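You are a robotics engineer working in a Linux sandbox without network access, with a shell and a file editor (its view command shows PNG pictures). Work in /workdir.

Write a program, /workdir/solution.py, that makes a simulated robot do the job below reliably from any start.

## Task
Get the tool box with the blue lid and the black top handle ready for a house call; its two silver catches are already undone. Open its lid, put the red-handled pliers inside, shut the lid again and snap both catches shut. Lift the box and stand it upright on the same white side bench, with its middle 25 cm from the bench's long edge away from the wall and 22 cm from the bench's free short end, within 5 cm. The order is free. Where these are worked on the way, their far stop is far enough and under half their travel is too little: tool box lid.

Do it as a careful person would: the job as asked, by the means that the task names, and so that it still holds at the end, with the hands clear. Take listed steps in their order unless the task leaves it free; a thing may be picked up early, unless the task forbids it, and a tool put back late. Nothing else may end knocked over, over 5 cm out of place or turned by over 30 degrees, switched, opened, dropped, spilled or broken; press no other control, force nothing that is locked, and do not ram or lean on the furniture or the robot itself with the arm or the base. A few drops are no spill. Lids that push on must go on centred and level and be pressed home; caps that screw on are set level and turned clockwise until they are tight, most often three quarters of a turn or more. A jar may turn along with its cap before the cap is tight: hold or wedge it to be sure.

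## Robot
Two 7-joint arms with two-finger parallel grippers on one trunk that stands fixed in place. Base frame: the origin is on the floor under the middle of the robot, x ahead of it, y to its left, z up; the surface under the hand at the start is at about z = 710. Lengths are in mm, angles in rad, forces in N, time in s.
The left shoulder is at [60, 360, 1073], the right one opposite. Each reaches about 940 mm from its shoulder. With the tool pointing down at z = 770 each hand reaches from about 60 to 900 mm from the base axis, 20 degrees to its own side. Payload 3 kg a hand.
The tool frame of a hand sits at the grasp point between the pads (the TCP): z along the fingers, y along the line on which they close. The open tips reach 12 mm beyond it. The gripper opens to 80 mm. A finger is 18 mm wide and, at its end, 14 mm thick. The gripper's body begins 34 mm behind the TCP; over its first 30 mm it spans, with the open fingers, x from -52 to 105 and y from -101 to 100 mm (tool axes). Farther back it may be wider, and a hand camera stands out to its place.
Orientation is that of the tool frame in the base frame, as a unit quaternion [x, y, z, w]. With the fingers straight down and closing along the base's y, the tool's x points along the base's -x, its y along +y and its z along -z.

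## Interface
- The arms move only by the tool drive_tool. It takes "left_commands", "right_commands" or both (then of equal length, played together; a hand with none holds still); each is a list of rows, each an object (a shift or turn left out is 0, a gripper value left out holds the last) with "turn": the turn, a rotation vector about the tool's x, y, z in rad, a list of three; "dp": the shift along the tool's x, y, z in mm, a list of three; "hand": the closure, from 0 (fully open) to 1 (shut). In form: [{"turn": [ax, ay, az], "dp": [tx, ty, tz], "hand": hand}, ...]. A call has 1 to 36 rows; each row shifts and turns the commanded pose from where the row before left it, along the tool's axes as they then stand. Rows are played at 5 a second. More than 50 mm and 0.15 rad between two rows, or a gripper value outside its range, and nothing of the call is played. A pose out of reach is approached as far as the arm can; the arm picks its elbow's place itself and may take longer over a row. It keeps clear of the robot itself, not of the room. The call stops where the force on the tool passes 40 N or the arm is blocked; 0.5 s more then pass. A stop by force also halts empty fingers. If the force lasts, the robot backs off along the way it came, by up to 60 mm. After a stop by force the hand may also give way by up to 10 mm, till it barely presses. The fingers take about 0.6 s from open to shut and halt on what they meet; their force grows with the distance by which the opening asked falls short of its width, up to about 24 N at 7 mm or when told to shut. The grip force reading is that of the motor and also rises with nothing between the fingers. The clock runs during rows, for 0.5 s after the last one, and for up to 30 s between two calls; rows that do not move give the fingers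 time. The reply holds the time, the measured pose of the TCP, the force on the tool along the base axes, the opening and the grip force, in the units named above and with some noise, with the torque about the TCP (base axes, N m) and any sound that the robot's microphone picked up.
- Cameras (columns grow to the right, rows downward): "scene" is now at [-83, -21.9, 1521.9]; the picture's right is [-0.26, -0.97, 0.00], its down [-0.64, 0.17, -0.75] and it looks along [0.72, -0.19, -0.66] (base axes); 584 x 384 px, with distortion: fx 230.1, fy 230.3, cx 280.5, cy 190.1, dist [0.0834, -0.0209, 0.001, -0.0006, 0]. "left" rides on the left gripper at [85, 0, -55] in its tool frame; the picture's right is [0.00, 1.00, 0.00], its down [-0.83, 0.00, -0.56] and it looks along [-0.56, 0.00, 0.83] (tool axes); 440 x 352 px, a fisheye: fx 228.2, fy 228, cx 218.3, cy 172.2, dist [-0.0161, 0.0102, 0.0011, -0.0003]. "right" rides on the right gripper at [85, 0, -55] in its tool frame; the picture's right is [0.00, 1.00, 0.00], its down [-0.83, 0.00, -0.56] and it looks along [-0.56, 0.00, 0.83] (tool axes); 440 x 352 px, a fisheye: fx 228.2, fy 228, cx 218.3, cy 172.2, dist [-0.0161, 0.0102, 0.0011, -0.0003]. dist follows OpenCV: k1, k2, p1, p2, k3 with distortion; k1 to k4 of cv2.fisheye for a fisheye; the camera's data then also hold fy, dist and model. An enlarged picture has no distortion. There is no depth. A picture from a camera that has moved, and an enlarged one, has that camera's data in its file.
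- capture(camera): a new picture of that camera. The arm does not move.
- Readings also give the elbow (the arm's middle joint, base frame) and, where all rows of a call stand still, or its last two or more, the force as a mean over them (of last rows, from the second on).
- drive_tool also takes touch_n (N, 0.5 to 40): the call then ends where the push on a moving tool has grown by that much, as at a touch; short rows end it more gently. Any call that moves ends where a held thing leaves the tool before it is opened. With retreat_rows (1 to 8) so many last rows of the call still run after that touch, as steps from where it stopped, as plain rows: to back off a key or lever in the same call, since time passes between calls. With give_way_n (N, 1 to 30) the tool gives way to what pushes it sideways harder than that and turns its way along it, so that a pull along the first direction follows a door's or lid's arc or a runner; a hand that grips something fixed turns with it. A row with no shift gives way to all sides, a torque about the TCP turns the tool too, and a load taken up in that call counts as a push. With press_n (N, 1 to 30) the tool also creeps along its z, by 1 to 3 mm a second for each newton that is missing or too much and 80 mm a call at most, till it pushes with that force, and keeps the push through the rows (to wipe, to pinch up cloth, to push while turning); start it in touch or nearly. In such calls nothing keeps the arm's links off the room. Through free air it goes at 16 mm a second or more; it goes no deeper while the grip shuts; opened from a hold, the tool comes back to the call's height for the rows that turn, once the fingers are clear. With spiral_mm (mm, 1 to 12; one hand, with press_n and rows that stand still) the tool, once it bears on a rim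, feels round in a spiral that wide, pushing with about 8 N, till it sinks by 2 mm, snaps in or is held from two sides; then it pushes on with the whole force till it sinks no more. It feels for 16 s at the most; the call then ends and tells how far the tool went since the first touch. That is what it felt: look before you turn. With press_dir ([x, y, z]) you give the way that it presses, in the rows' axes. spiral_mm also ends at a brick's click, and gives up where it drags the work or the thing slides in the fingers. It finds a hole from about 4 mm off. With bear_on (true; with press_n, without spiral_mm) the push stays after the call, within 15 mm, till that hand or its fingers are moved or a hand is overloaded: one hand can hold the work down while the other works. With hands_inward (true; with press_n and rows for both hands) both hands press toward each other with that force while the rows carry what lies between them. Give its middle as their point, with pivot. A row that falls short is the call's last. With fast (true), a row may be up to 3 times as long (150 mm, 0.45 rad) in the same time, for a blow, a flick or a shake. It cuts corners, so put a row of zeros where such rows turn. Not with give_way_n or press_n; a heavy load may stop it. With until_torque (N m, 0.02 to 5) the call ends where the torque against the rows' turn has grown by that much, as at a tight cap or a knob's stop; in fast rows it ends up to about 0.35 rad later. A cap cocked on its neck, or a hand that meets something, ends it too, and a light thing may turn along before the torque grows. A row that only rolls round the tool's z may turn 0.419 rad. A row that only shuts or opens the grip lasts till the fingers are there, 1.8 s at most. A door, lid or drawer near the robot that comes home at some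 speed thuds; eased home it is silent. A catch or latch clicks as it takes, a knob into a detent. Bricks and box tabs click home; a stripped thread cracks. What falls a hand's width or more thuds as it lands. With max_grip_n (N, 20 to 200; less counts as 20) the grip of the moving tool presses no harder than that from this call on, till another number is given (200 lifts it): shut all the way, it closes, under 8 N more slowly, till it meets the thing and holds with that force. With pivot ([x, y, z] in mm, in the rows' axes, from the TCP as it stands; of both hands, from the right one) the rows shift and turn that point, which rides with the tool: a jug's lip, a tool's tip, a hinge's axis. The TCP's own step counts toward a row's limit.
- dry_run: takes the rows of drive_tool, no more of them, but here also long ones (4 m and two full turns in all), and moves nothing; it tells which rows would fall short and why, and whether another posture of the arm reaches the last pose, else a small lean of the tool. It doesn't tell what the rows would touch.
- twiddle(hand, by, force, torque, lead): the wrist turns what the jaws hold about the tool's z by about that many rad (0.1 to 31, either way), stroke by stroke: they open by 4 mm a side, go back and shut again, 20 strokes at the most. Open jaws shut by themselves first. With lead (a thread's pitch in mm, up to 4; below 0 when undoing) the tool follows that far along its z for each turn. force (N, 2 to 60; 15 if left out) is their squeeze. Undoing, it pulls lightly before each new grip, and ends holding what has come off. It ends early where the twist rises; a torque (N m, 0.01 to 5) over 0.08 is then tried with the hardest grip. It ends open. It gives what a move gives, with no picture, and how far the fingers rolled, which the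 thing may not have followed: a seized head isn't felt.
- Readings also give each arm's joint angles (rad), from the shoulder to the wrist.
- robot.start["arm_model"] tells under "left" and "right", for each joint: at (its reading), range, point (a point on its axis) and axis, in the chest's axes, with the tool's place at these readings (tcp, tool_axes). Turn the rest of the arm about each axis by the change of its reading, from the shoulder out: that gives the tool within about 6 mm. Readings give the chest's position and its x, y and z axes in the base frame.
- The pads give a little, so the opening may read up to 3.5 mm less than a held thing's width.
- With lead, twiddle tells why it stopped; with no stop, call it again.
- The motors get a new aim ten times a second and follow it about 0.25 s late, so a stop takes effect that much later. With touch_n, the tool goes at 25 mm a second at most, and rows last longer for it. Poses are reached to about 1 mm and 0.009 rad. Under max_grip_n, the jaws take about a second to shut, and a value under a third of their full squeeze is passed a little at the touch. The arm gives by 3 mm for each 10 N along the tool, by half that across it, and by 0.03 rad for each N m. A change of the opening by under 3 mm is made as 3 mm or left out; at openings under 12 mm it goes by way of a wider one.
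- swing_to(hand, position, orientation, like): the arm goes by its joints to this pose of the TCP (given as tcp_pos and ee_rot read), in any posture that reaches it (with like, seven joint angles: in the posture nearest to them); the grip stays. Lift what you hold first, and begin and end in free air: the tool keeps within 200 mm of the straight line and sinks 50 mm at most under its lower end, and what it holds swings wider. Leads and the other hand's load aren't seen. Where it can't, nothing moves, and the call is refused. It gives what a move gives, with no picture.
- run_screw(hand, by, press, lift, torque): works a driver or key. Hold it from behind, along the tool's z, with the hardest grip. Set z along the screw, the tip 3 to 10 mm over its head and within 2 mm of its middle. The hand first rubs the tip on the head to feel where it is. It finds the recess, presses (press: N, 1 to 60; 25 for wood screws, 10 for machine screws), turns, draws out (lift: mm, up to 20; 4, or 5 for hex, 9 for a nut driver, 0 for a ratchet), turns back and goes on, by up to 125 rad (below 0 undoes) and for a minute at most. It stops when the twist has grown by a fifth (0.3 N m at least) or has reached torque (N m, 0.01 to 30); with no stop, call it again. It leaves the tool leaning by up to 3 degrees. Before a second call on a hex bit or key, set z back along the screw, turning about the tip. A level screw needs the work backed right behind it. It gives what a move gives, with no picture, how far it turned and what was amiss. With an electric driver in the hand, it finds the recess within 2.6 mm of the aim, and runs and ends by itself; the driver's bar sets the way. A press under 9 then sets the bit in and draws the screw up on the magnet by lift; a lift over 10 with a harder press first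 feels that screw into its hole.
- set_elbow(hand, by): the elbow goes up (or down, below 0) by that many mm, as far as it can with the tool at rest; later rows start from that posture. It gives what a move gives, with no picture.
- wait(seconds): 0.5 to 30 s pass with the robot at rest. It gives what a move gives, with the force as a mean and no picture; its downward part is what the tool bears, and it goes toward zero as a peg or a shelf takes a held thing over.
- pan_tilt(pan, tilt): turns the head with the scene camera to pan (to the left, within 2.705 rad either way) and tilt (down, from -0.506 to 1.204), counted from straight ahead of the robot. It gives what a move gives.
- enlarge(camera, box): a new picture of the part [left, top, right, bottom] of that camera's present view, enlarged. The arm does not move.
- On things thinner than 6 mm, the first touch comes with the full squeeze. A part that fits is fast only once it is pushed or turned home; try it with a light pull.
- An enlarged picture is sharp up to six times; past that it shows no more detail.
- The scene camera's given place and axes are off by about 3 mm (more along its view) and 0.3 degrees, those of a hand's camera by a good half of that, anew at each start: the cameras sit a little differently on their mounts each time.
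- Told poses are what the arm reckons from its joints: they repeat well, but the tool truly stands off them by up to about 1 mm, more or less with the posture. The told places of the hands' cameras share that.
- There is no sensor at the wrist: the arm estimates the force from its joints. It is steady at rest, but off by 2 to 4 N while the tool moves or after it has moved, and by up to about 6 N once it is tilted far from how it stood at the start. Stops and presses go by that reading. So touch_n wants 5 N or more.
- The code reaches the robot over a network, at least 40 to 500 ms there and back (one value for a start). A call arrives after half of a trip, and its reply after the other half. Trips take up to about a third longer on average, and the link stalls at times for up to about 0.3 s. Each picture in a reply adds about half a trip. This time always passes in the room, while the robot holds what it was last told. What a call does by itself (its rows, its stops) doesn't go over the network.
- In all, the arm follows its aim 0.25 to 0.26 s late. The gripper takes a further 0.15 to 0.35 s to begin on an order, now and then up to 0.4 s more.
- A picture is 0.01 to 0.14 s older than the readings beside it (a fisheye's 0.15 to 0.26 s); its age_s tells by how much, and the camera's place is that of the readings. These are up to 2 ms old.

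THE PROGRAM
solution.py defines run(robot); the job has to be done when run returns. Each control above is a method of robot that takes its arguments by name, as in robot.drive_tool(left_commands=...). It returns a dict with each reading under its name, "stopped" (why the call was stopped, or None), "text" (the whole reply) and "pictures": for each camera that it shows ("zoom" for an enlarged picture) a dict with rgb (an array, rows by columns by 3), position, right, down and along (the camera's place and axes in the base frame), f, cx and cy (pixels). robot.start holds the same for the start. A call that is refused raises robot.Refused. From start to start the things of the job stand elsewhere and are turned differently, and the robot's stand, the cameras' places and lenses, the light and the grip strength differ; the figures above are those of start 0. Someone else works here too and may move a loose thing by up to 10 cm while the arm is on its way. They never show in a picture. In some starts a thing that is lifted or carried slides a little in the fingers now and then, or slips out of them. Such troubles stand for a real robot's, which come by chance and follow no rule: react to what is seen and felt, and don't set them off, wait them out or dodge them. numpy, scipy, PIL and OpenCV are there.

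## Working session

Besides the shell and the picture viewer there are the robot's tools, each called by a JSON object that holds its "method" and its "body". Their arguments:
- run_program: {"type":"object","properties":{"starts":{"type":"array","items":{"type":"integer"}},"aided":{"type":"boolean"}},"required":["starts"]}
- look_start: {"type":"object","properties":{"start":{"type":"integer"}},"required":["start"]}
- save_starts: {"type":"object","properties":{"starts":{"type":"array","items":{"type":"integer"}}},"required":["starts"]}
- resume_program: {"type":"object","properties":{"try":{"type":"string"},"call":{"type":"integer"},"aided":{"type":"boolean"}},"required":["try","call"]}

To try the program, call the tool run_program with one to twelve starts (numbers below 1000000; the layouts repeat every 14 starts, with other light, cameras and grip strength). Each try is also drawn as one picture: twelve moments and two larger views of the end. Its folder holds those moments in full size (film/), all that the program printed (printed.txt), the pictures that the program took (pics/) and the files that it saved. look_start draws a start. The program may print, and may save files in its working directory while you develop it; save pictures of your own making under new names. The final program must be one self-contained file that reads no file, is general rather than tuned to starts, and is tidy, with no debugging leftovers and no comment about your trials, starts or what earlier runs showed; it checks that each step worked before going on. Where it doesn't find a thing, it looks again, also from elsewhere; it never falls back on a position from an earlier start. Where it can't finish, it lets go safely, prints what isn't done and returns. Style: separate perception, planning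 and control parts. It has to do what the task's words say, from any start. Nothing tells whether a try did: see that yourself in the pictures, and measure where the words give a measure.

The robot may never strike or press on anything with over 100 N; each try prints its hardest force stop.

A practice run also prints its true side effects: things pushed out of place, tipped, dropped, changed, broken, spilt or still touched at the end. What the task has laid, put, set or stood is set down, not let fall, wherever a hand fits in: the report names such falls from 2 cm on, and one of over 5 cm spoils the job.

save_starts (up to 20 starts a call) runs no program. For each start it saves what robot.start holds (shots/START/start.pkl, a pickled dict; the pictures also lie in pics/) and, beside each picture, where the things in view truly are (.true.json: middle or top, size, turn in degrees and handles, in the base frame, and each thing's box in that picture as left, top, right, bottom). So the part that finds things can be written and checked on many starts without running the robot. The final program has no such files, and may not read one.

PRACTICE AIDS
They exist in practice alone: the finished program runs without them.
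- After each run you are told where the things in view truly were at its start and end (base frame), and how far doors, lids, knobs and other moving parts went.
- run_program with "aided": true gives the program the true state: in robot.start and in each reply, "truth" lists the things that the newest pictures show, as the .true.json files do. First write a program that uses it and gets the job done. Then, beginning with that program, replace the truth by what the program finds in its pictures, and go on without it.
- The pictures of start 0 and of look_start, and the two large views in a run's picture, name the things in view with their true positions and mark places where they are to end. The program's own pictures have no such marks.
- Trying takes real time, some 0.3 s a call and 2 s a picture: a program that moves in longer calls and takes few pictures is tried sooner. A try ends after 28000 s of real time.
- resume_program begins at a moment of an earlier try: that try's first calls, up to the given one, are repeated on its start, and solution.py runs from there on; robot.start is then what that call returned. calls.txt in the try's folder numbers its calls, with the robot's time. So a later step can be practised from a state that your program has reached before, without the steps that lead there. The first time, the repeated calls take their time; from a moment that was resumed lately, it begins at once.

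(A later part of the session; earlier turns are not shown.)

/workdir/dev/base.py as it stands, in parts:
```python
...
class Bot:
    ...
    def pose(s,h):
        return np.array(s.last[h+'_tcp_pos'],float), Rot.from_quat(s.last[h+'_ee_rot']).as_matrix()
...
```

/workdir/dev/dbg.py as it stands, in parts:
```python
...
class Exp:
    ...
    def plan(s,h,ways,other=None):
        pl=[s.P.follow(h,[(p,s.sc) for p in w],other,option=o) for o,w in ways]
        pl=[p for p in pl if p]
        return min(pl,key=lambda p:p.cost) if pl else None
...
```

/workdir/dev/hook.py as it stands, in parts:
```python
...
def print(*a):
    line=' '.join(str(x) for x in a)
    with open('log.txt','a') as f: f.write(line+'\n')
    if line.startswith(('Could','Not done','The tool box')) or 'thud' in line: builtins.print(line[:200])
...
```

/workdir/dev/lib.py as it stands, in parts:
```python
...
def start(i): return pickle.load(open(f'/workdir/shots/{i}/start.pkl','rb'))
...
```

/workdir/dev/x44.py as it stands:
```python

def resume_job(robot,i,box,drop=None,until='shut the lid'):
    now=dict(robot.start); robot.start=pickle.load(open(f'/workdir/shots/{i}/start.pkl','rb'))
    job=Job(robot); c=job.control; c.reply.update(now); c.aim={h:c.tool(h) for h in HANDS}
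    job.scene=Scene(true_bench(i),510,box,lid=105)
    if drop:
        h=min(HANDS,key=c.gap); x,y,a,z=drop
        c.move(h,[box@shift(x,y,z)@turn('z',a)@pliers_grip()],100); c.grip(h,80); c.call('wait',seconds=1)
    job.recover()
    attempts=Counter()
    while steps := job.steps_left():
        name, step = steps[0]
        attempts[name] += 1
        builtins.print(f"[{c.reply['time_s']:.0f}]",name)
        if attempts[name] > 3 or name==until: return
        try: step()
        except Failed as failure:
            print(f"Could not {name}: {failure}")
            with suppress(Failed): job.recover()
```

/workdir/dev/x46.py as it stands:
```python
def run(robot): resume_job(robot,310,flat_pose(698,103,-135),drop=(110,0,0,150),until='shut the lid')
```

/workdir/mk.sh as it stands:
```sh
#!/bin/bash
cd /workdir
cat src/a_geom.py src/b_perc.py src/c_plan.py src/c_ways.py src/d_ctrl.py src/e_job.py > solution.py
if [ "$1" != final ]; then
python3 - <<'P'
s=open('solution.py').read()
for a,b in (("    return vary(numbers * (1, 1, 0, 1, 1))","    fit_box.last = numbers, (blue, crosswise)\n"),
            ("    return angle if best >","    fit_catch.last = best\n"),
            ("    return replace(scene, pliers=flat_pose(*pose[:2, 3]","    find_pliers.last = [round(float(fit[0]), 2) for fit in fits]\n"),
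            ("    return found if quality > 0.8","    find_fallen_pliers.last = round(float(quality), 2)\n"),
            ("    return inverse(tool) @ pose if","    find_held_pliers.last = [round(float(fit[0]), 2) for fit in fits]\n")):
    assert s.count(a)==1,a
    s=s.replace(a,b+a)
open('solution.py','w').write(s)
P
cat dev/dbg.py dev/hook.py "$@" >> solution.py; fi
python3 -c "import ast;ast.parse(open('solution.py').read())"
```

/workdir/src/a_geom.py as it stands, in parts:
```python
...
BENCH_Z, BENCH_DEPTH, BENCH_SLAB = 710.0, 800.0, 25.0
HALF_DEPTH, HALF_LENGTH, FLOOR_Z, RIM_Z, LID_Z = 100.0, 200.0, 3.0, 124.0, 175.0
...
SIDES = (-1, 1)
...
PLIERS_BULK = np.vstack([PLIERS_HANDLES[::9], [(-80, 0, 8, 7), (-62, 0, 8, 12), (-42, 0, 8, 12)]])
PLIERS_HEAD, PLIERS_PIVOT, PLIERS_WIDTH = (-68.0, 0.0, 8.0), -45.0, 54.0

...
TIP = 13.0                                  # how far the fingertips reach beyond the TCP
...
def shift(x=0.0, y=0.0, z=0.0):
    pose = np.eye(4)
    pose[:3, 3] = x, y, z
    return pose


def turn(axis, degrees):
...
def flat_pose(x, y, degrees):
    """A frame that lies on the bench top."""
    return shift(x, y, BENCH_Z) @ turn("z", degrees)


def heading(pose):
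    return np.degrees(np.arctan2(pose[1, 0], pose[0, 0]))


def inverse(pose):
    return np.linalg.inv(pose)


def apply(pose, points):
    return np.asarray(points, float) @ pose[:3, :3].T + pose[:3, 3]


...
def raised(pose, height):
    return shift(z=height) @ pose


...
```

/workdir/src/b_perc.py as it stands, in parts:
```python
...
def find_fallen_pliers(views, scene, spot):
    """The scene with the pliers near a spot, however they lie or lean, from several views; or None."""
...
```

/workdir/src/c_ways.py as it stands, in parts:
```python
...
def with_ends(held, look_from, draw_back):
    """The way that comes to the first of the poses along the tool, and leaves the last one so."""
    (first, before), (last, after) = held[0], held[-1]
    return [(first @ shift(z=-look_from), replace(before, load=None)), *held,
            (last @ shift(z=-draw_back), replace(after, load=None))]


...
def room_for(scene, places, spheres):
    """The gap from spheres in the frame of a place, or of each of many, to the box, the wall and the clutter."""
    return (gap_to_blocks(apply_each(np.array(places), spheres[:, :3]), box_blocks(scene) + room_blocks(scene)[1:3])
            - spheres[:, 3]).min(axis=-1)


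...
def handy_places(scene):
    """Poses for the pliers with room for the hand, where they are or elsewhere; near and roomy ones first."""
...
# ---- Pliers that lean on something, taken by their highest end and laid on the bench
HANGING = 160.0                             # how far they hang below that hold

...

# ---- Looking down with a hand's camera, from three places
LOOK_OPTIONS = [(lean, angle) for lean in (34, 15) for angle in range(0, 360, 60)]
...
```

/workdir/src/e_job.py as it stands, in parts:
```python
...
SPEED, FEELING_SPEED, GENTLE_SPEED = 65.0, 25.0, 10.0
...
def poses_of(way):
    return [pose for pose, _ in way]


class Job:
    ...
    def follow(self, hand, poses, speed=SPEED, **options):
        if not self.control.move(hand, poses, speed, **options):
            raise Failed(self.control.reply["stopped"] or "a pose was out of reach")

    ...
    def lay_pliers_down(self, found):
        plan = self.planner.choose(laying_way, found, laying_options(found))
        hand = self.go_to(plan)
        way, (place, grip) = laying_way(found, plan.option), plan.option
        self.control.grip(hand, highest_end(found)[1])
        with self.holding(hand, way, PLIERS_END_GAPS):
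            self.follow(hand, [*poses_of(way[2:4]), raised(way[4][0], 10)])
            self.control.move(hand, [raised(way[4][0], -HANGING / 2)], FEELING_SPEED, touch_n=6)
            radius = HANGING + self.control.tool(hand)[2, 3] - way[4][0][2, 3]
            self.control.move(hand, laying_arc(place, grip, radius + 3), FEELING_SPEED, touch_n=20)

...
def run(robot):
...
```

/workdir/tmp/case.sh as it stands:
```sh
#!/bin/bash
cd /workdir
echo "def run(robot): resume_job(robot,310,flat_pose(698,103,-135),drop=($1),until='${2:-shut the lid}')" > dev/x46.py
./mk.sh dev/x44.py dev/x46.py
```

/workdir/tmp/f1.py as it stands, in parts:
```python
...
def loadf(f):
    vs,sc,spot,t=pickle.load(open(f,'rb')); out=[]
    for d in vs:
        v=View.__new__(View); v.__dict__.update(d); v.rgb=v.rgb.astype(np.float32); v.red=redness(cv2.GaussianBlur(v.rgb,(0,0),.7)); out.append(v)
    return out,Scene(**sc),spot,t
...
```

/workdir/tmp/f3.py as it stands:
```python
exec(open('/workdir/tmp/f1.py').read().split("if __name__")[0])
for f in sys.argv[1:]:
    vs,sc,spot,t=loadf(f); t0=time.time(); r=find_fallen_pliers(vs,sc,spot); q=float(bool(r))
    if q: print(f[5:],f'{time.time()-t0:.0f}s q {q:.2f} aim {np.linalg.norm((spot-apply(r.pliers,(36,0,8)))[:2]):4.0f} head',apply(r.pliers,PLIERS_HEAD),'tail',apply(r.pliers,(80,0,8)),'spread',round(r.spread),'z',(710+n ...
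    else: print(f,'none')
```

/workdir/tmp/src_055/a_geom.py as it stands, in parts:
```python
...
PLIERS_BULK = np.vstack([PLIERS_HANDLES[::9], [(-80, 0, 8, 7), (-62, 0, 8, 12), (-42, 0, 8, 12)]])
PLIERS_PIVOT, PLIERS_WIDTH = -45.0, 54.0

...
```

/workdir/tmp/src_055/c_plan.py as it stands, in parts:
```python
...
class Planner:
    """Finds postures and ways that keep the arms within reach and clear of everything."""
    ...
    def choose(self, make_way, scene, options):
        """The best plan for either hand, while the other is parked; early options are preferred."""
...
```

{"method": "resume_program", "body": {"try": "055_start310", "call": 42, "aided": true}}

```text
start 310: the program ran to its end; ended at 385 s after 179 calls; force stops 0; side effects: none; picture: runs/064_start310/film.png
truly, at the start (base frame, mm): tool box lid middle [699.0, 102.0, 874.0], turned to -0.0 degrees (shut 0.0, open 105.0); pliers middle [390.0, -222.0, 718.0], turned 75.0 degrees; tool box middle [698.0, 102.0, 771.0], turned -45.0 degrees; left tool box catch middle [529.0, 92.0, 796.0], turned to 90.0 degrees (shut 0.0, open 90.0); right tool box catch middle [687.0, -67.0, 796.0], turned to 90.0 degrees (shut 0.0, open 90.0); white side bench top [566.0, -71.0, 710.0], turned -135.0 degrees
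truly, at the end (base frame, mm): tool box lid middle [828.0, 189.0, 926.0], turned to 105.0 degrees (shut 0.0, open 105.0); pliers middle [530.0, 96.0, 769.0], turned 116.0 degrees; tool box middle [678.0, 104.0, 771.0], turned -60.0 degrees; left tool box catch middle [513.0, 139.0, 796.0], turned to 89.7 degrees (shut 0.0, open 90.0); right tool box catch middle [623.0, -56.0, 796.0], turned to 90.0 degrees (shut 0.0, open 90.0); white side bench top [566.0, -71.0, 710.0], turned -135.0 degrees
truly, parts that move: tool box lid turns from 0 (shut) to 105 (open) degrees: -0 at the start, -0 to 105 on the way, 105 at the end; left tool box catch turns from 0 (shut) to 90 (open) degrees: 90 at the start, 89.7 to 90 on the way, 89.7 at the end; right tool box catch turns from 0 (shut) to 90 (open) degrees: 90 at the start, 90 to 90 on the way, 90 at the end
[106] find the pliers
 #12 fallen 5s q 0.98 (array([559.,  70., 790.]), 'handle', [[546.0, 48.0, 759.0], [582.0, 63.0, 758.0]], 'yaw', -71, 'tilt', -63, 'spread', -1, 'top', 869) true [[552.0, 69.0, 786.0], [[566.0, 53.0, 751.0]], 111.0, 121, [707.0, 865.0]]
 #15 fallen 4s q 1.00 (array([556.4,  67.6, 790.1]), 'handle', [[545.0, 45.0, 758.0], [582.0, 63.0, 759.0]], 'yaw', -62, 'tilt', -64, 'spread', 1, 'top', 869) true [[552.0, 69.0, 786.0], [[566.0, 53.0, 751.0]], 111.0, 121, [707.0, 865.0]]
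Could not find the pliers: the jaws missed their hold
[187] find the pliers
 #29 fallen 6s q 0.99 (array([555.2,  66.6, 782.8]), 'handle', [[542.0, 38.0, 758.0], [579.0, 54.0, 753.0]], 'yaw', -75, 'tilt', -52, 'spread', 0, 'top', 853) true [[549.0, 65.0, 781.0], [[563.0, 42.0, 749.0]], 105.0, 130, [708.0, 853.0]]
 #32 fallen 6s q 1.00 (array([555.2,  64.8, 784.2]), 'handle', [[543.0, 36.0, 758.0], [580.0, 54.0, 754.0]], 'yaw', -73, 'tilt', -54, 'spread', 0, 'top', 856) true [[549.0, 65.0, 781.0], [[563.0, 42.0, 749.0]], 105.0, 130, [708.0, 853.0]]
[291] find the pliers
 #45 fallen 6s q 0.99 (array([522.9,  93.8, 785.5]), 'handle', [[507.0, 66.0, 761.0], [543.0, 79.0, 754.0]], 'yaw', -85, 'tilt', -53, 'spread', 0, 'top', 856) true [[517.0, 93.0, 783.0], [[526.0, 69.0, 751.0]], 95.0, 128, [709.0, 858.0]]
 #48 fallen 6s q 1.00 (array([522.2,  93.2, 786.9]), 'handle', [[506.0, 64.0, 763.0], [543.0, 81.0, 754.0]], 'yaw', -83, 'tilt', -54, 'spread', 1, 'top', 858) true [[517.0, 93.0, 783.0], [[526.0, 69.0, 751.0]], 95.0, 128, [709.0, 858.0]]
Could not find the pliers: the jaws missed their hold
[384] find the pliers
```

```bash
cd /workdir; cut -c1-220 runs/064_start310/log.txt | grep -v "scene pliers\|left pliers\|right pliers"; python3 tmp/f1.py runs/064_start310/{15,32,48}_fallen.pkl
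```

```text
 #2 scene box [1.0, 0.85] dz 4.2 lid 104.7 prior -9.0,5.5,0.4deg fit -3.9,-0.1,0.1deg true lid 105.0
[118] plan left 0.3 [34, 60]
[134] plan right 0.3 [34, 0]
[159] plan right 0.3 []
  gap 0.0 gf 21.0
Could not find the pliers: the jaws missed their hold
 #19 scene box [0.98, 0.82] dz 4.3 lid 104.5 prior -6.6,3.8,1.0deg fit -3.6,-1.0,0.2deg true lid 105.0
[198] plan left 0.3 [34, 60]
[214] plan right 0.4 [34, 0]
[240] plan right 0.6 []
  gap 36.7 gf 26.8
  [284] drive_tool ['stopped in row 23 (right hand): the force on the tool changed by as much as was asked; the commanded pose now '] {'l': 80.0, 'r': 0.0}
[303] plan left 0.3 [34, 60]
[320] plan right 0.4 [34, 0]
[349] plan right 1.3 []
  gap 0.0 gf 19.0
Could not find the pliers: the jaws missed their hold
 #52 scene box [0.92, 0.69] dz 4.3 lid 104.4 prior -6.5,-1.4,-0.5deg fit -3.5,-2.3,0.3deg true lid 105.0
runs/064_start310/15_fallen.pkl 5s 1.00 (array([556.4,  67.6, 790.1]), np.float64(-64.0), 1, 869) ([552.0, 69.0, 786.0], 121, [707.0, 865.0])
runs/064_start310/32_fallen.pkl 6s 1.00 (array([555.2,  64.8, 784.2]), np.float64(-54.0), 0, 856) ([549.0, 65.0, 781.0], 130, [708.0, 853.0])
runs/064_start310/48_fallen.pkl 6s 1.00 (array([522.2,  93.2, 786.9]), np.float64(-54.0), 1, 858) ([517.0, 93.0, 783.0], 128, [709.0, 858.0])
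```

View /workdir/tmp/v.png

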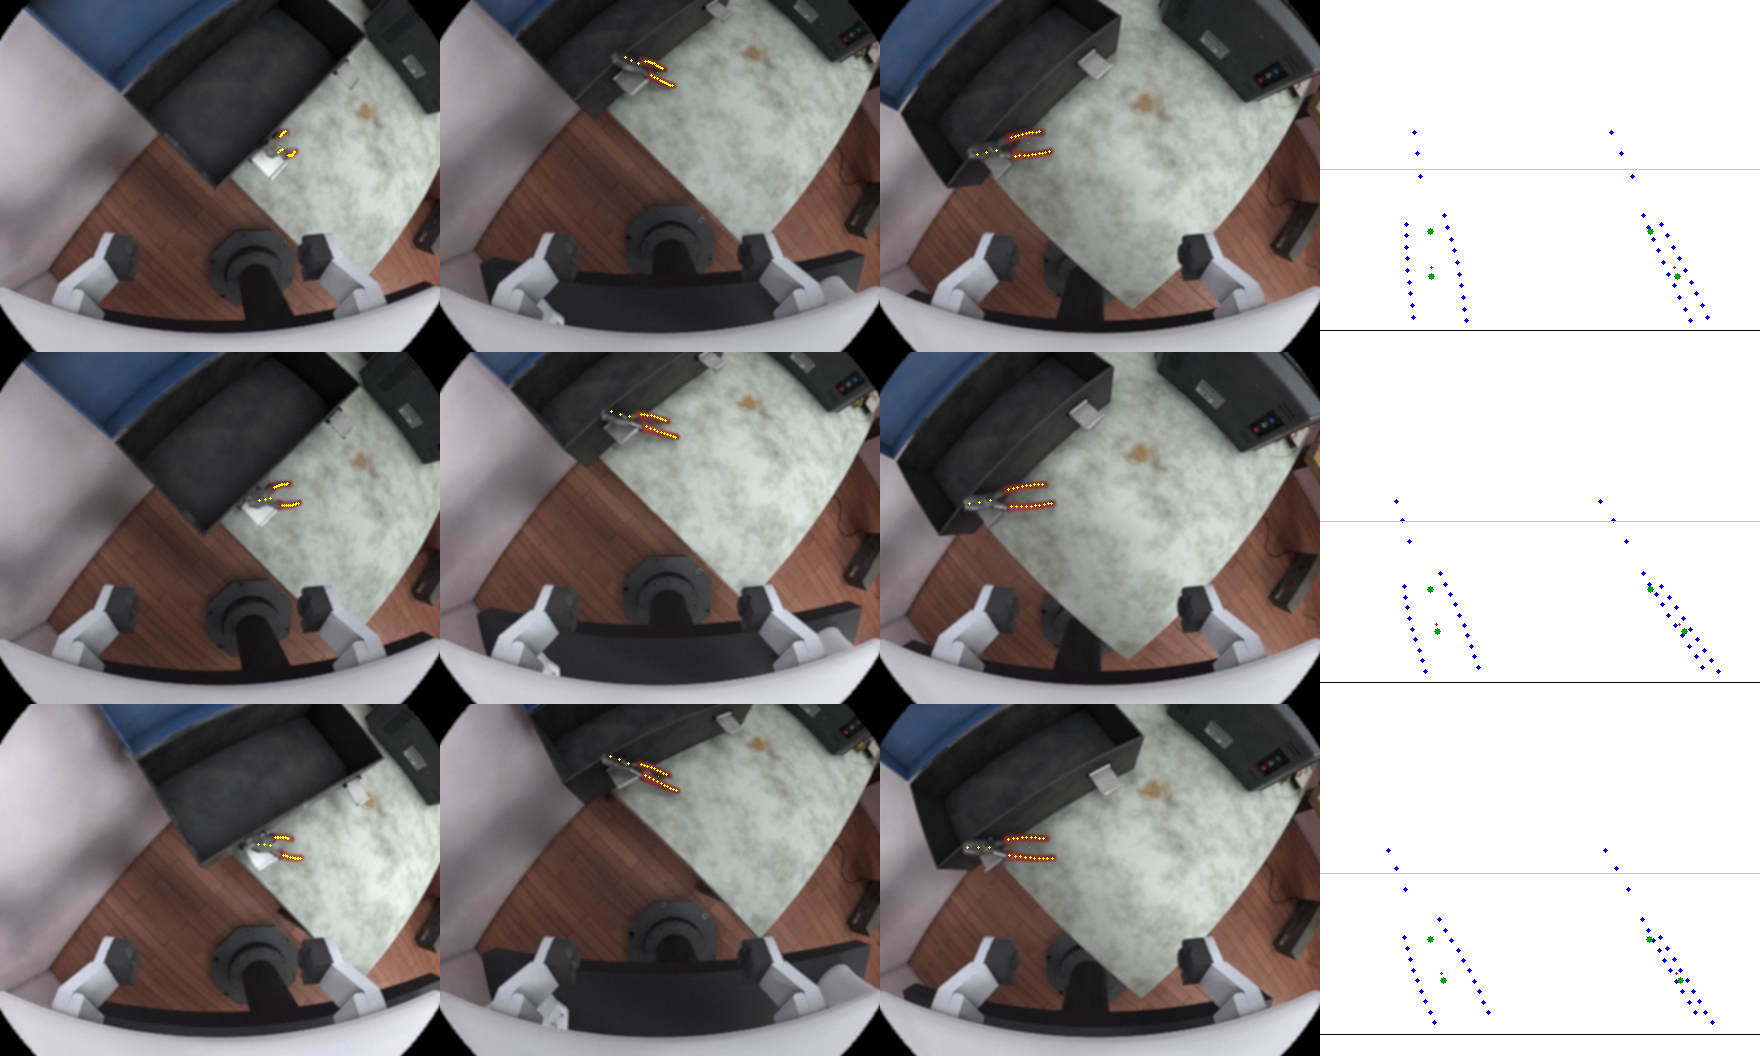

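```bash
cd /workdir; python3 - <<'P'
p='src/c_ways.py'; s=open(p).read()
a=s.index('HANGING = 160.0'); b=s.index('# ---- Looking down')
s=s[:a]+'''HANGING, END_OPENING = 160.0, 38.0           # how far they hang below that hold, and the jaws' opening for it


def highest_end(scene):
    """A frame in the head or in a handle, whichever is highest, with z pointing out of that end."""
    pivot = scene.pliers @ shift(PLIERS_PIVOT, 0, 8)
    handles = [pivot @ turn("z", side * scene.spread / 2) @ shift(110, side * 20.7) for side in SIDES]
    return max([pivot @ turn("z", 180) @ shift(12), *handles], key=lambda end: end[2, 3]) @ turn("y", 90)


def end_grip(rise, lean, roll):
    return shift(z=rise) @ turn("y", lean) @ turn("x", 180) @ turn("z", roll)


def laying_arc(option, radius):
    """The tool's poses that lay hanging pliers down about their low end."""
    place, _, (_, lean, roll) = option
    return [place @ shift(-HANGING / 2, 0, TIP + 6) @ turn("y", angle) @ shift(z=radius) @ turn("y", -angle)
            @ end_grip(0, lean * (1 - angle / 90), roll) for angle in range(0, 91, 15)]


def laying_way(scene, option):
    _, twist, grip = option
    grasp, arc = highest_end(scene) @ turn("z", twist) @ end_grip(*grip), laying_arc(option, HANGING)
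    over = [raised(pose, BENCH_Z + RIM_Z + HANGING + 40 - pose[2, 3]) for pose in (grasp, arc[0])]
    return with_ends([(pose, scene) for pose in (grasp, *over, *arc)], 90, 90)


def laying_options(scene):
    """Options for laying_way in which the box is not in or between the fingers; deep and upright ones first."""
    end, holds = highest_end(scene), []
    sweep = np.array([*itertools.product((-3, 3), np.linspace(-1, 1, 7) * (END_OPENING / 2 + 7), (-22, -8, 7), [7])])
    for twist, *grip in itertools.product((0, 90), (0, 6, 12), (0, -20, 20, -40, 40), (180, 0)):
        grasp = end @ turn("z", twist) @ end_grip(*grip)
        if grasp[2, 2] < -0.5 and room_for(scene, grasp, sweep) > 2:
            holds.append((grasp[2, 2] + grip[0] / 30 + abs(grip[1]) / 300, twist, grip))
    places = handy_places(replace(scene, pliers=flat_pose(*end[:2, 3], heading(scene.pliers))))[1:30:5]
    return [(place, twist, grip) for place in places for _, twist, grip in sorted(holds)[:16]]


'''+s[b:]
open(p,'w').write(s)
p='src/e_job.py'; s=open(p).read()
s=s.replace('''        way, (place, grip) = laying_way(found, plan.option), plan.option
        self.control.grip(hand, highest_end(found)[1])
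''','''        way = laying_way(found, plan.option)
        self.control.grip(hand, END_OPENING)
''').replace("laying_arc(place, grip, radius + 3)","laying_arc(plan.option, radius + 3)").replace("(6, 40)","(5, 32)")
open(p,'w').write(s)
p='src/a_geom.py'; s=open(p).read()
s=s.replace("PLIERS_HEAD, PLIERS_PIVOT, PLIERS_WIDTH = (-68.0, 0.0, 8.0), -45.0, 54.0","PLIERS_PIVOT, PLIERS_WIDTH = -45.0, 54.0")
open(p,'w').write(s)
P
grep -n PLIERS_HEAD src/*; sed -i 's/PLIERS_HEAD/(-68,0,8)/' tmp/f3.py; cat > tmp/f4.py <<'E'
exec(open('/workdir/tmp/f1.py').read().split("if __name__")[0])
for f in sys.argv[1:]:
    P=Planner(start(int(f.split('start')[1][:3])))
    vs,sc,spot,t=loadf(f); r=find_fallen_pliers(vs,sc,spot); t0=time.time(); o=laying_options(r); pl=P.choose(laying_way,r,o)
    print(f[5:],len(o),[x[1:] for x in o[:6]],f'{time.time()-t0:.0f}s',pl and (pl.hand,round(pl.cost,1),pl.option[1:],apply(inverse(r.bench),pl.option[0][:3,3])))
E
python3 tmp/f4.py runs/062*/17_fallen.pkl runs/063*/19_fallen.pkl runs/064*/{15,32,48}_fallen.pkl
```

```text
062_start300/17_fallen.pkl 96 [(0, [6, 0, 0]), (0, [6, 0, 180]), (90, [6, 0, 0]), (90, [6, 0, 180]), (90, [6, -20, 0]), (90, [6, -20, 180])] 1s ('right', np.float64(0.5), (0, [6, 0, 180]), array([230.,  70.,   0.]))
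063_start310/19_fallen.pkl 96 [(0, [0, 0, 0]), (0, [0, 0, 180]), (0, [0, -20, 0]), (0, [0, -20, 180]), (0, [0, -40, 0]), (0, [0, -40, 180])] 1s ('right', np.float64(0.7), (0, [0, -20, 180]), array([270., 270.,   0.]))
064_start310/15_fallen.pkl 96 [(90, [0, 0, 0]), (90, [0, 0, 180]), (90, [0, -20, 0]), (90, [0, -20, 180]), (90, [0, 20, 0]), (90, [0, 20, 180])] 6s ('right', np.float64(2.2), (90, [6, 0, 0]), array([150., 270.,   0.]))
064_start310/32_fallen.pkl 96 [(90, [0, 0, 0]), (90, [0, 0, 180]), (90, [0, 20, 0]), (90, [0, 20, 180]), (90, [6, 0, 0]), (90, [6, 0, 180])] 3s ('right', np.float64(1.8), (90, [0, 40, 0]), array([150., 270.,   0.]))
064_start310/48_fallen.pkl 96 [(90, [0, 0, 0]), (90, [0, 0, 180]), (90, [0, 20, 0]), (90, [0, 20, 180]), (90, [0, 40, 0]), (90, [0, 40, 180])] 1s ('right', np.float64(0.8), (90, [0, 40, 0]), array([150., 270.,   0.]))
```

```bash
cd /workdir; python3 - <<'P'
p='src/e_job.py'; s=open(p).read()
s=s.replace('''            self.follow(hand, [*poses_of(way[2:4]), raised(way[4][0], 10)])
''','''            self.follow(hand, [way[2][0]], FEELING_SPEED, touch_n=12)
            self.follow(hand, [way[3][0], raised(way[4][0], 10)])
''')
open(p,'w').write(s)
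P
awk '$2>95 && $2<108' runs/064_start310/calls.txt; echo; awk '$2>95 && $2<108' runs/063_start310/calls.txt
cat > tmp/case2.sh <<'E'
#!/bin/bash
cd /workdir
echo "def run(robot): resume_job(robot,$1,flat_pose($2),until='${3:-shut the lid}')" > dev/x46.py
./mk.sh dev/x44.py dev/x46.py
E
chmod +x tmp/case2.sh; tmp/case2.sh 310 698,103,-135
```

```text
44 96.5 s drive_tool
45 98.1 s wait
46 100.4 s swing_to
47 102.0 s swing_to
48 103.6 s swing_to
49 104.7 s pan_tilt
50 105.8 s wait
51 105.9 s capture
52 106.2 s enlarge
53 107.5 s pan_tilt

44 96.5 s drive_tool
45 98.2 s wait
46 99.9 s swing_to
47 101.6 s swing_to
48 103.9 s swing_to
49 105.0 s pan_tilt
50 106.2 s wait
51 106.3 s capture
52 106.5 s enlarge
```

{"method": "resume_program", "body": {"try": "064_start310", "call": 48, "aided": true}}

```text
start 310: the program ran to its end; ended at 314 s after 112 calls; force stops 0; side effects: none; picture: runs/065_start310/film.png
truly, at the start (base frame, mm): tool box lid middle [699.0, 102.0, 874.0], turned to -0.0 degrees (shut 0.0, open 105.0); pliers middle [390.0, -222.0, 718.0], turned 75.0 degrees; tool box middle [698.0, 102.0, 771.0], turned -45.0 degrees; left tool box catch middle [529.0, 92.0, 796.0], turned to 90.0 degrees (shut 0.0, open 90.0); right tool box catch middle [687.0, -67.0, 796.0], turned to 90.0 degrees (shut 0.0, open 90.0); white side bench top [566.0, -71.0, 710.0], turned -135.0 degrees
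truly, at the end (base frame, mm): tool box lid middle [820.0, 224.0, 926.0], turned to 105.0 degrees (shut 0.0, open 105.0); pliers middle [579.0, -122.0, 718.0], turned 28.0 degrees; tool box middle [698.0, 103.0, 771.0], turned -45.0 degrees; left tool box catch middle [529.0, 94.0, 797.0], turned to 89.4 degrees (shut 0.0, open 90.0); right tool box catch middle [686.0, -66.0, 796.0], turned to 90.0 degrees (shut 0.0, open 90.0); white side bench top [566.0, -71.0, 710.0], turned -135.0 degrees
truly, parts that move: tool box lid turns from 0 (shut) to 105 (open) degrees: -0 at the start, -0 to 105 on the way, 105 at the end; left tool box catch turns from 0 (shut) to 90 (open) degrees: 90 at the start, 89.4 to 90 on the way, 89.4 at the end; right tool box catch turns from 0 (shut) to 90 (open) degrees: 90 at the start, 90 to 90 on the way, 90 at the end
[106] find the pliers
 #12 fallen 5s q 0.98 (array([558.9,  69.8, 789.9]), 'handle', [[545.0, 48.0, 759.0], [583.0, 63.0, 758.0]], 'yaw', -70, 'tilt', -64, 'spread', 0, 'top', 869) true [[552.0, 69.0, 786.0], [[566.0, 53.0, 751.0]], 111.0, 121, [707.0, 865.0]]
 #15 fallen 4s q 1.00 (array([557.3,  68.5, 789.5]), 'handle', [[546.0, 46.0, 758.0], [582.0, 62.0, 758.0]], 'yaw', -65, 'tilt', -63, 'spread', -1, 'top', 868) true [[552.0, 69.0, 786.0], [[566.0, 53.0, 751.0]], 111.0, 121, [707.0, 865.0]]
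[222] find the pliers
[224] put the pliers in
Could not put the pliers in: stopped in row 19 (left hand): the held thing left the tool; the commanded pose is now the measured one
[269] find the pliers
[272] put the pliers in
Could not put the pliers in: stopped in row 10 (left hand): the held thing left the tool; the commanded pose is now the measured one
[314] find the pliers
```

{"method": "resume_program", "body": {"try": "063_start310", "call": 48, "aided": true}}

```text
start 310: the program ran to its end; ended at 322 s after 111 calls; force stops 0; side effects: none; picture: runs/066_start310/film.png
truly, at the start (base frame, mm): tool box lid middle [699.0, 102.0, 874.0], turned to -0.0 degrees (shut 0.0, open 105.0); pliers middle [390.0, -222.0, 718.0], turned 75.0 degrees; tool box middle [698.0, 102.0, 771.0], turned -45.0 degrees; left tool box catch middle [529.0, 92.0, 796.0], turned to 90.0 degrees (shut 0.0, open 90.0); right tool box catch middle [687.0, -67.0, 796.0], turned to 90.0 degrees (shut 0.0, open 90.0); white side bench top [566.0, -71.0, 710.0], turned -135.0 degrees
truly, at the end (base frame, mm): tool box lid middle [821.0, 226.0, 926.0], turned to 105.0 degrees (shut 0.0, open 105.0); pliers middle [702.0, 119.0, 722.0], turned -135.0 degrees; tool box middle [699.0, 105.0, 771.0], turned -45.0 degrees; left tool box catch middle [530.0, 94.0, 796.0], turned to 90.0 degrees (shut 0.0, open 90.0); right tool box catch middle [689.0, -64.0, 796.0], turned to 90.0 degrees (shut 0.0, open 90.0); white side bench top [566.0, -71.0, 710.0], turned -135.0 degrees
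truly, parts that move: tool box lid turns from 0 (shut) to 105 (open) degrees: -0 at the start, -0 to 105 on the way, 105 at the end; left tool box catch turns from 0 (shut) to 90 (open) degrees: 90 at the start, 90 to 90 on the way, 90 at the end; right tool box catch turns from 0 (shut) to 90 (open) degrees: 90 at the start, 90 to 90 on the way, 90 at the end
[106] find the pliers
 #13 fallen 5s q 0.91 (array([649.9,  -6.8, 798.1]), 'handle', [[627.0, 10.0, 770.0], [646.0, -18.0, 760.0]], 'yaw', 167, 'tilt', -68, 'spread', -4, 'top', 879) true [[660.0, -16.0, 792.0], [[637.0, -5.0, 760.0]], -15.0, 73, [706.0, 878.0]]
 #16 fallen 5s q 0.98 (array([652.6, -11.3, 796.8]), 'handle', [[628.0, 8.0, 772.0], [649.0, -22.0, 758.0]], 'yaw', 163, 'tilt', -65, 'spread', -1, 'top', 876) true [[660.0, -16.0, 792.0], [[637.0, -5.0, 760.0]], -15.0, 73, [706.0, 878.0]]
[209] find the pliers
[212] put the pliers in
Could not put the pliers in: stopped in row 19 (left hand): the held thing left the tool; the commanded pose is now the measured one
[259] find the pliers
[262] put the pliers in
[322] shut the lid
```

```bash
cd /workdir; for r in 065 066; do echo == $r; cut -c1-200 runs/${r}_start310/log.txt | grep -v "none None"; done; cat runs/055_start310/printed.txt
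```

```text
== 065
 #2 scene box [0.98, 0.84] dz 4.3 lid 104.6 prior -9.0,5.5,0.4deg fit -3.7,-0.2,0.1deg true lid 105.0
[118] plan left 0.3 [34, 60]
[134] plan right 0.3 [34, 0]
[161] plan left 0.8 [0, [12, -20, 0]]
  gap 24.4 gf 26.4
  [204] drive_tool ['stopped in row 8 (left hand): the force on the tool changed by as much as was asked; the commanded pose now li'] {'l': 24.4, 'r': 80.0}
  [209] drive_tool ['stopped in row 20 (left hand): the force on the tool changed by as much as was asked; the commanded pose now l'] {'l': 24.4, 'r': 80.0}
 #19 scene pliers [0.98, 0.54] 1.7,8.5,0.7deg at [254.8  21.9] -109 spread 0
[224] plan left 1.9 [0, 0, 260]
 #20 left pliers [0.9, 0.49] 4.3,15.4,0.3deg at [260.3  17.1] -109 spread 0
  gap 53.6 gf 27.2
  [254] drive_tool ['stopped in row 19 (left hand): the held thing left the tool; the commanded pose is now the measured one'] {'l': 31.7, 'r': 80.0}
Could not put the pliers in: stopped in row 19 (left hand): the held thing left the tool; the commanded pose is now the measured one
 #22 scene box [1.0, 0.85] dz 4.3 lid 104.6 prior -6.9,4.9,0.1deg fit -3.9,-0.1,0.1deg true lid 105.0
 #24 scene pliers [0.95, 0.48] -3.7,13.7,0.2deg at [246.   69.8] -37 spread 0
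[272] plan left 1.7 [0, 0, 260]
 #25 left pliers [0.9, 0.5] 4.5,14.5,0.7deg at [253.1  65.6] -36 spread 0
  gap 53.3 gf 27.4
  [297] drive_tool ['stopped in row 10 (left hand): the held thing left the tool; the commanded pose is now the measured one'] {'l': 0.0, 'r': 80.0}
Could not put the pliers in: stopped in row 10 (left hand): the held thing left the tool; the commanded pose is now the measured one
 #27 scene box [0.98, 0.83] dz 4.3 lid 104.6 prior -6.9,4.9,0.1deg fit -3.9,-0.2,0.1deg true lid 105.0
== 066
 #2 scene box [0.99, 0.85] dz 4.3 lid 104.6 prior -8.6,4.8,0.2deg fit -3.8,-0.1,0.1deg true lid 105.0
[118] plan left 0.3 [34, 60]
[135] plan right 0.3 [34, 0]
[159] plan right 0.7 [0, [0, -20, 180]]
  gap 24.4 gf 26.7
  [195] drive_tool ['stopped in row 11 (right hand): the force on the tool changed by as much as was asked; the commanded pose now '] {'l': 80.0, 'r': 24.4}
  [199] drive_tool ['stopped in row 18 (right hand): the force on the tool changed by as much as was asked; the commanded pose now '] {'l': 80.0, 'r': 24.3}
 #20 scene pliers [0.9, 0.49] 8.8,2.8,-0.1deg at [264.1  74. ] 118 spread 0
[212] plan left 1.6 [0, 180, 260]
 #21 left pliers [0.91, 0.48] 3.2,0.1,0.4deg at [269.1  70.4] 118 spread -0
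  gap 53.3 gf 26.8
  [242] drive_tool ['stopped in row 19 (left hand): the held thing left the tool; the commanded pose is now the measured one'] {'l': 0.0, 'r': 80.0}
Could not put the pliers in: stopped in row 19 (left hand): the held thing left the tool; the commanded pose is now the measured one
 #23 scene box [0.99, 0.84] dz 4.3 lid 104.7 prior -9.3,6.9,-0.0deg fit -4.0,0.1,0.1deg true lid 105.0
 #25 scene pliers [0.95, 0.58] 7.4,-4.7,0.7deg at [239.4 106.2] -176 spread 0
[262] plan left 1.7 [0, 180, 260]
 #26 left pliers [0.9, 0.54] 2.8,0.6,0.6deg at [244.3 101.1] -176 spread -0
  gap 53.0 gf 26.4
 #27 held [0.82, 0.82, 0.73] (array([-0.5,  0.4, -0.9]), array([-0. ,  0.5, -0.3])) true tilt 2
 #28 held [0.83, 0.83, 0.83] (array([-0.8,  0.1, -1.5]), array([-0. , -1.5,  0. ])) true tilt 4
  [315] drive_tool ['stopped in row 11 (left hand): the force on the tool changed by as much as was asked; the commanded pose now l'] {'l': 53.0, 'r': 80.0}
 #29 in box -1.187116564417178 {'name': 'pliers', 'centre': [702.0, 119.0, 722.0], 'size': [173.0, 40.0, 16.0], 'yaw': -135.0, 'tilt': 1, 'foot_top_z': [712.0, 731.0], 'handles': [[736.0, 142.0, 721.0
The tool box is packed, latched and in its place.
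```

View /workdir/runs/065_start310/film.png

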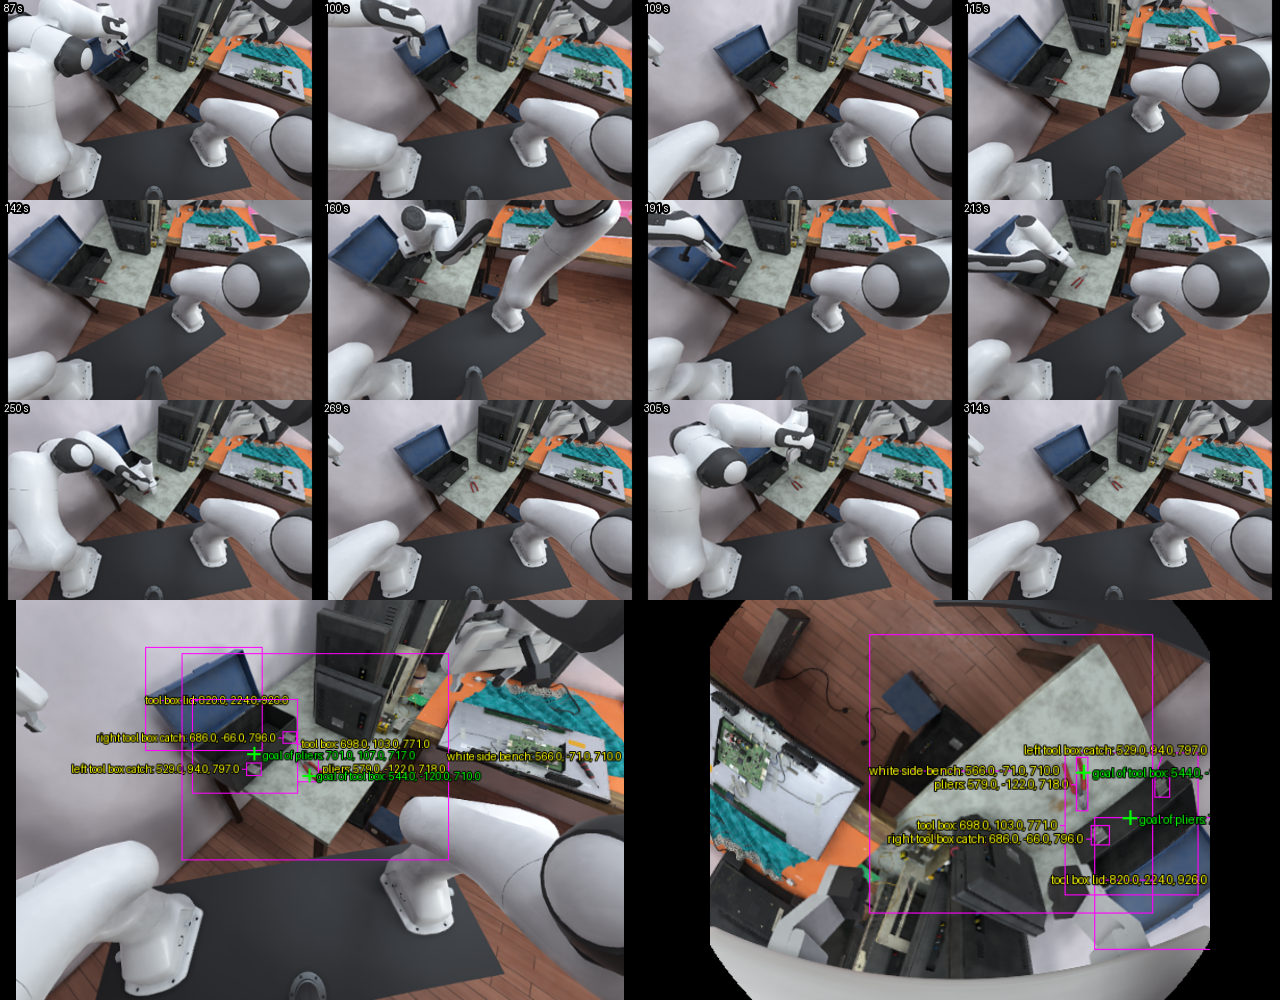

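```bash
cd /workdir; sed -i "s/if attempts\[name\] > 3 or name==until/if attempts[name] > 3 or name in until/" dev/x44.py; tmp/case.sh "85,0,0,200" "shut the lid, put the pliers in"
```

```text
(no output)
```

{"method": "resume_program", "body": {"try": "055_start310", "call": 42, "aided": true}}

```text
start 310: the program ran to its end; ended at 160 s after 50 calls; force stops 0; side effects: none; picture: runs/067_start310/film.png
truly, at the start (base frame, mm): tool box lid middle [699.0, 102.0, 874.0], turned to -0.0 degrees (shut 0.0, open 105.0); pliers middle [390.0, -222.0, 718.0], turned 75.0 degrees; tool box middle [698.0, 102.0, 771.0], turned -45.0 degrees; left tool box catch middle [529.0, 92.0, 796.0], turned to 90.0 degrees (shut 0.0, open 90.0); right tool box catch middle [687.0, -67.0, 796.0], turned to 90.0 degrees (shut 0.0, open 90.0); white side bench top [566.0, -71.0, 710.0], turned -135.0 degrees
truly, at the end (base frame, mm): tool box lid middle [821.0, 224.0, 926.0], turned to 105.0 degrees (shut 0.0, open 105.0); pliers middle [686.0, 93.0, 722.0], turned 139.0 degrees; tool box middle [698.0, 103.0, 771.0], turned -45.0 degrees; left tool box catch middle [529.0, 93.0, 796.0], turned to 90.0 degrees (shut 0.0, open 90.0); right tool box catch middle [687.0, -66.0, 796.0], turned to 90.0 degrees (shut 0.0, open 90.0); white side bench top [566.0, -71.0, 710.0], turned -135.0 degrees; portable television middle [795.0, -324.0, 835.0], turned -135.0 degrees; small black monitor middle [925.0, -352.0, 910.0], turned -135.0 degrees
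truly, parts that move: tool box lid turns from 0 (shut) to 105 (open) degrees: -0 at the start, -0 to 105 on the way, 105 at the end; left tool box catch turns from 0 (shut) to 90 (open) degrees: 90 at the start, 90 to 90 on the way, 90 at the end; right tool box catch turns from 0 (shut) to 90 (open) degrees: 90 at the start, 90 to 90 on the way, 90 at the end
[103] find the pliers
 #11 fallen 6s q 0.99 (array([691.3,  99.2, 725. ]), 'handle', [[704.0, 60.0, 724.0], [732.0, 94.0, 721.0]], 'yaw', -40, 'tilt', -5, 'spread', 2, 'top', 738) true [[686.0, 93.0, 722.0], [[722.0, 72.0, 721.0]], 139.0, 179, [712.0, 731.0]]
 #14 fallen 5s q 0.99 (array([692.1,  96.2, 724. ]), 'handle', [[705.0, 57.0, 723.0], [733.0, 91.0, 721.0]], 'yaw', -40, 'tilt', -4, 'spread', 2, 'top', 737) true [[686.0, 93.0, 722.0], [[722.0, 72.0, 721.0]], 139.0, 179, [712.0, 731.0]]
[160] shut the lid
```

```bash
cd /workdir; tmp/case.sh "50,20,0,224" "shut the lid, put the pliers in"
```

```text
(no output)
```

{"method": "resume_program", "body": {"try": "055_start310", "call": 42, "aided": true}}

```text
start 310: the program ran to its end; ended at 210 s after 72 calls; force stops 0; side effects: pliers was dropped, not set down; pliers was let fall 6 cm into its place; picture: runs/068_start310/film.png
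truly, at the start (base frame, mm): tool box lid middle [699.0, 102.0, 874.0], turned to -0.0 degrees (shut 0.0, open 105.0); pliers middle [390.0, -222.0, 718.0], turned 75.0 degrees; tool box middle [698.0, 102.0, 771.0], turned -45.0 degrees; left tool box catch middle [529.0, 92.0, 796.0], turned to 90.0 degrees (shut 0.0, open 90.0); right tool box catch middle [687.0, -67.0, 796.0], turned to 90.0 degrees (shut 0.0, open 90.0); white side bench top [566.0, -71.0, 710.0], turned -135.0 degrees
truly, at the end (base frame, mm): tool box lid middle [820.0, 224.0, 926.0], turned to 105.0 degrees (shut 0.0, open 105.0); pliers middle [542.0, -126.0, 718.0], turned 65.0 degrees; tool box middle [698.0, 103.0, 771.0], turned -45.0 degrees; left tool box catch middle [529.0, 93.0, 796.0], turned to 90.0 degrees (shut 0.0, open 90.0); right tool box catch middle [687.0, -66.0, 796.0], turned to 90.0 degrees (shut 0.0, open 90.0); white side bench top [566.0, -71.0, 710.0], turned -135.0 degrees
truly, parts that move: tool box lid turns from 0 (shut) to 105 (open) degrees: -0 at the start, -0 to 105 on the way, 105 at the end; left tool box catch turns from 0 (shut) to 90 (open) degrees: 90 at the start, 90 to 90 on the way, 90 at the end; right tool box catch turns from 0 (shut) to 90 (open) degrees: 90 at the start, 90 to 90 on the way, 90 at the end
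[106] find the pliers
 #14 fallen 6s q 0.99 (array([673.4,  50.4, 786.1]), 'handle', [[645.0, 54.0, 816.0], [681.0, 20.0, 813.0]], 'yaw', -127, 'tilt', 59, 'spread', 7, 'top', 863) true [[681.0, 42.0, 788.0], [[664.0, 28.0, 823.0]], 59.0, 57, [710.0, 867.0]]
 #17 fallen 6s q 0.99 (array([674.3,  48.4, 785.6]), 'handle', [[645.0, 52.0, 815.0], [682.0, 17.0, 813.0]], 'yaw', -129, 'tilt', 58, 'spread', 8, 'top', 862) true [[681.0, 42.0, 788.0], [[664.0, 28.0, 823.0]], 59.0, 57, [710.0, 867.0]]
[207] find the pliers
[210] put the pliers in
```

```bash
cd /workdir; tmp/case.sh "150,20,0,224" "shut the lid, put the pliers in"
```

```text
(no output)
```

{"method": "resume_program", "body": {"try": "055_start310", "call": 42, "aided": true}}

```text
start 310: the program ran to its end; ended at 277 s after 111 calls; force stops 0; side effects: pliers was dropped, not set down; pliers was let fall 17 cm into its place; picture: runs/069_start310/film.png
truly, at the start (base frame, mm): tool box lid middle [699.0, 102.0, 874.0], turned to -0.0 degrees (shut 0.0, open 105.0); pliers middle [390.0, -222.0, 718.0], turned 75.0 degrees; tool box middle [698.0, 102.0, 771.0], turned -45.0 degrees; left tool box catch middle [529.0, 92.0, 796.0], turned to 90.0 degrees (shut 0.0, open 90.0); right tool box catch middle [687.0, -67.0, 796.0], turned to 90.0 degrees (shut 0.0, open 90.0); white side bench top [566.0, -71.0, 710.0], turned -135.0 degrees
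truly, at the end (base frame, mm): tool box lid middle [821.0, 225.0, 926.0], turned to 105.0 degrees (shut 0.0, open 105.0); pliers middle [578.0, 27.0, 760.0], turned 121.0 degrees; tool box middle [698.0, 104.0, 771.0], turned -45.0 degrees; left tool box catch middle [529.0, 94.0, 796.0], turned to 90.0 degrees (shut 0.0, open 90.0); right tool box catch middle [686.0, -65.0, 796.0], turned to 90.0 degrees (shut 0.0, open 90.0); white side bench top [566.0, -71.0, 710.0], turned -135.0 degrees
truly, parts that move: tool box lid turns from 0 (shut) to 105 (open) degrees: -0 at the start, -0 to 105 on the way, 105 at the end; left tool box catch turns from 0 (shut) to 90 (open) degrees: 90 at the start, 90 to 90 on the way, 90 at the end; right tool box catch turns from 0 (shut) to 90 (open) degrees: 90 at the start, 90 to 90 on the way, 90 at the end
  [96] drive_tool ['heard: thud'] {'l': 80.0, 'r': 80.0}
[104] find the pliers
 #5 fallen 6s q 1.00 (array([585.3,  30.2, 766. ]), 'handle', [[617.0, 17.0, 745.0], [582.0, -4.0, 745.0]], 'yaw', -59, 'tilt', -38, 'spread', 1, 'top', 822) true [[578.0, 27.0, 760.0], [[602.0, 1.0, 738.0]], 121.0, 147, [706.0, 814.0]]
 #8 fallen 6s q 1.00 (array([584.6,  28.2, 765.1]), 'handle', [[582.0, -6.0, 744.0], [617.0, 15.0, 744.0]], 'yaw', -59, 'tilt', -37, 'spread', 0, 'top', 820) true [[578.0, 27.0, 760.0], [[602.0, 1.0, 738.0]], 121.0, 147, [706.0, 814.0]]
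Could not find the pliers: neither arm can get there
[161] find the pliers
 #15 fallen 6s q 1.00 (array([585.5,  30.4, 766.5]), 'handle', [[617.0, 17.0, 745.0], [582.0, -4.0, 745.0]], 'yaw', -60, 'tilt', -38, 'spread', 0, 'top', 823) true [[578.0, 27.0, 760.0], [[602.0, 1.0, 738.0]], 121.0, 147, [706.0, 814.0]]
 #18 fallen 7s q 1.00 (array([584.8,  28. , 765.9]), 'handle', [[582.0, -6.0, 745.0], [617.0, 15.0, 745.0]], 'yaw', -59, 'tilt', -37, 'spread', 0, 'top', 821) true [[578.0, 27.0, 760.0], [[602.0, 1.0, 738.0]], 121.0, 147, [706.0, 814.0]]
Could not find the pliers: neither arm can get there
[219] find the pliers
 #25 fallen 6s q 1.00 (array([585.6,  30.2, 766.8]), 'handle', [[582.0, -4.0, 745.0], [617.0, 17.0, 745.0]], 'yaw', -60, 'tilt', -38, 'spread', 0, 'top', 823) true [[578.0, 27.0, 760.0], [[602.0, 1.0, 738.0]], 121.0, 147, [706.0, 814.0]]
 #28 fallen 6s q 1.00 (array([584.8,  28. , 765.8]), 'handle', [[582.0, -6.0, 745.0], [617.0, 15.0, 745.0]], 'yaw', -58, 'tilt', -37, 'spread', 0, 'top', 821) true [[578.0, 27.0, 760.0], [[602.0, 1.0, 738.0]], 121.0, 147, [706.0, 814.0]]
Could not find the pliers: neither arm can get there
[277] find the pliers
```

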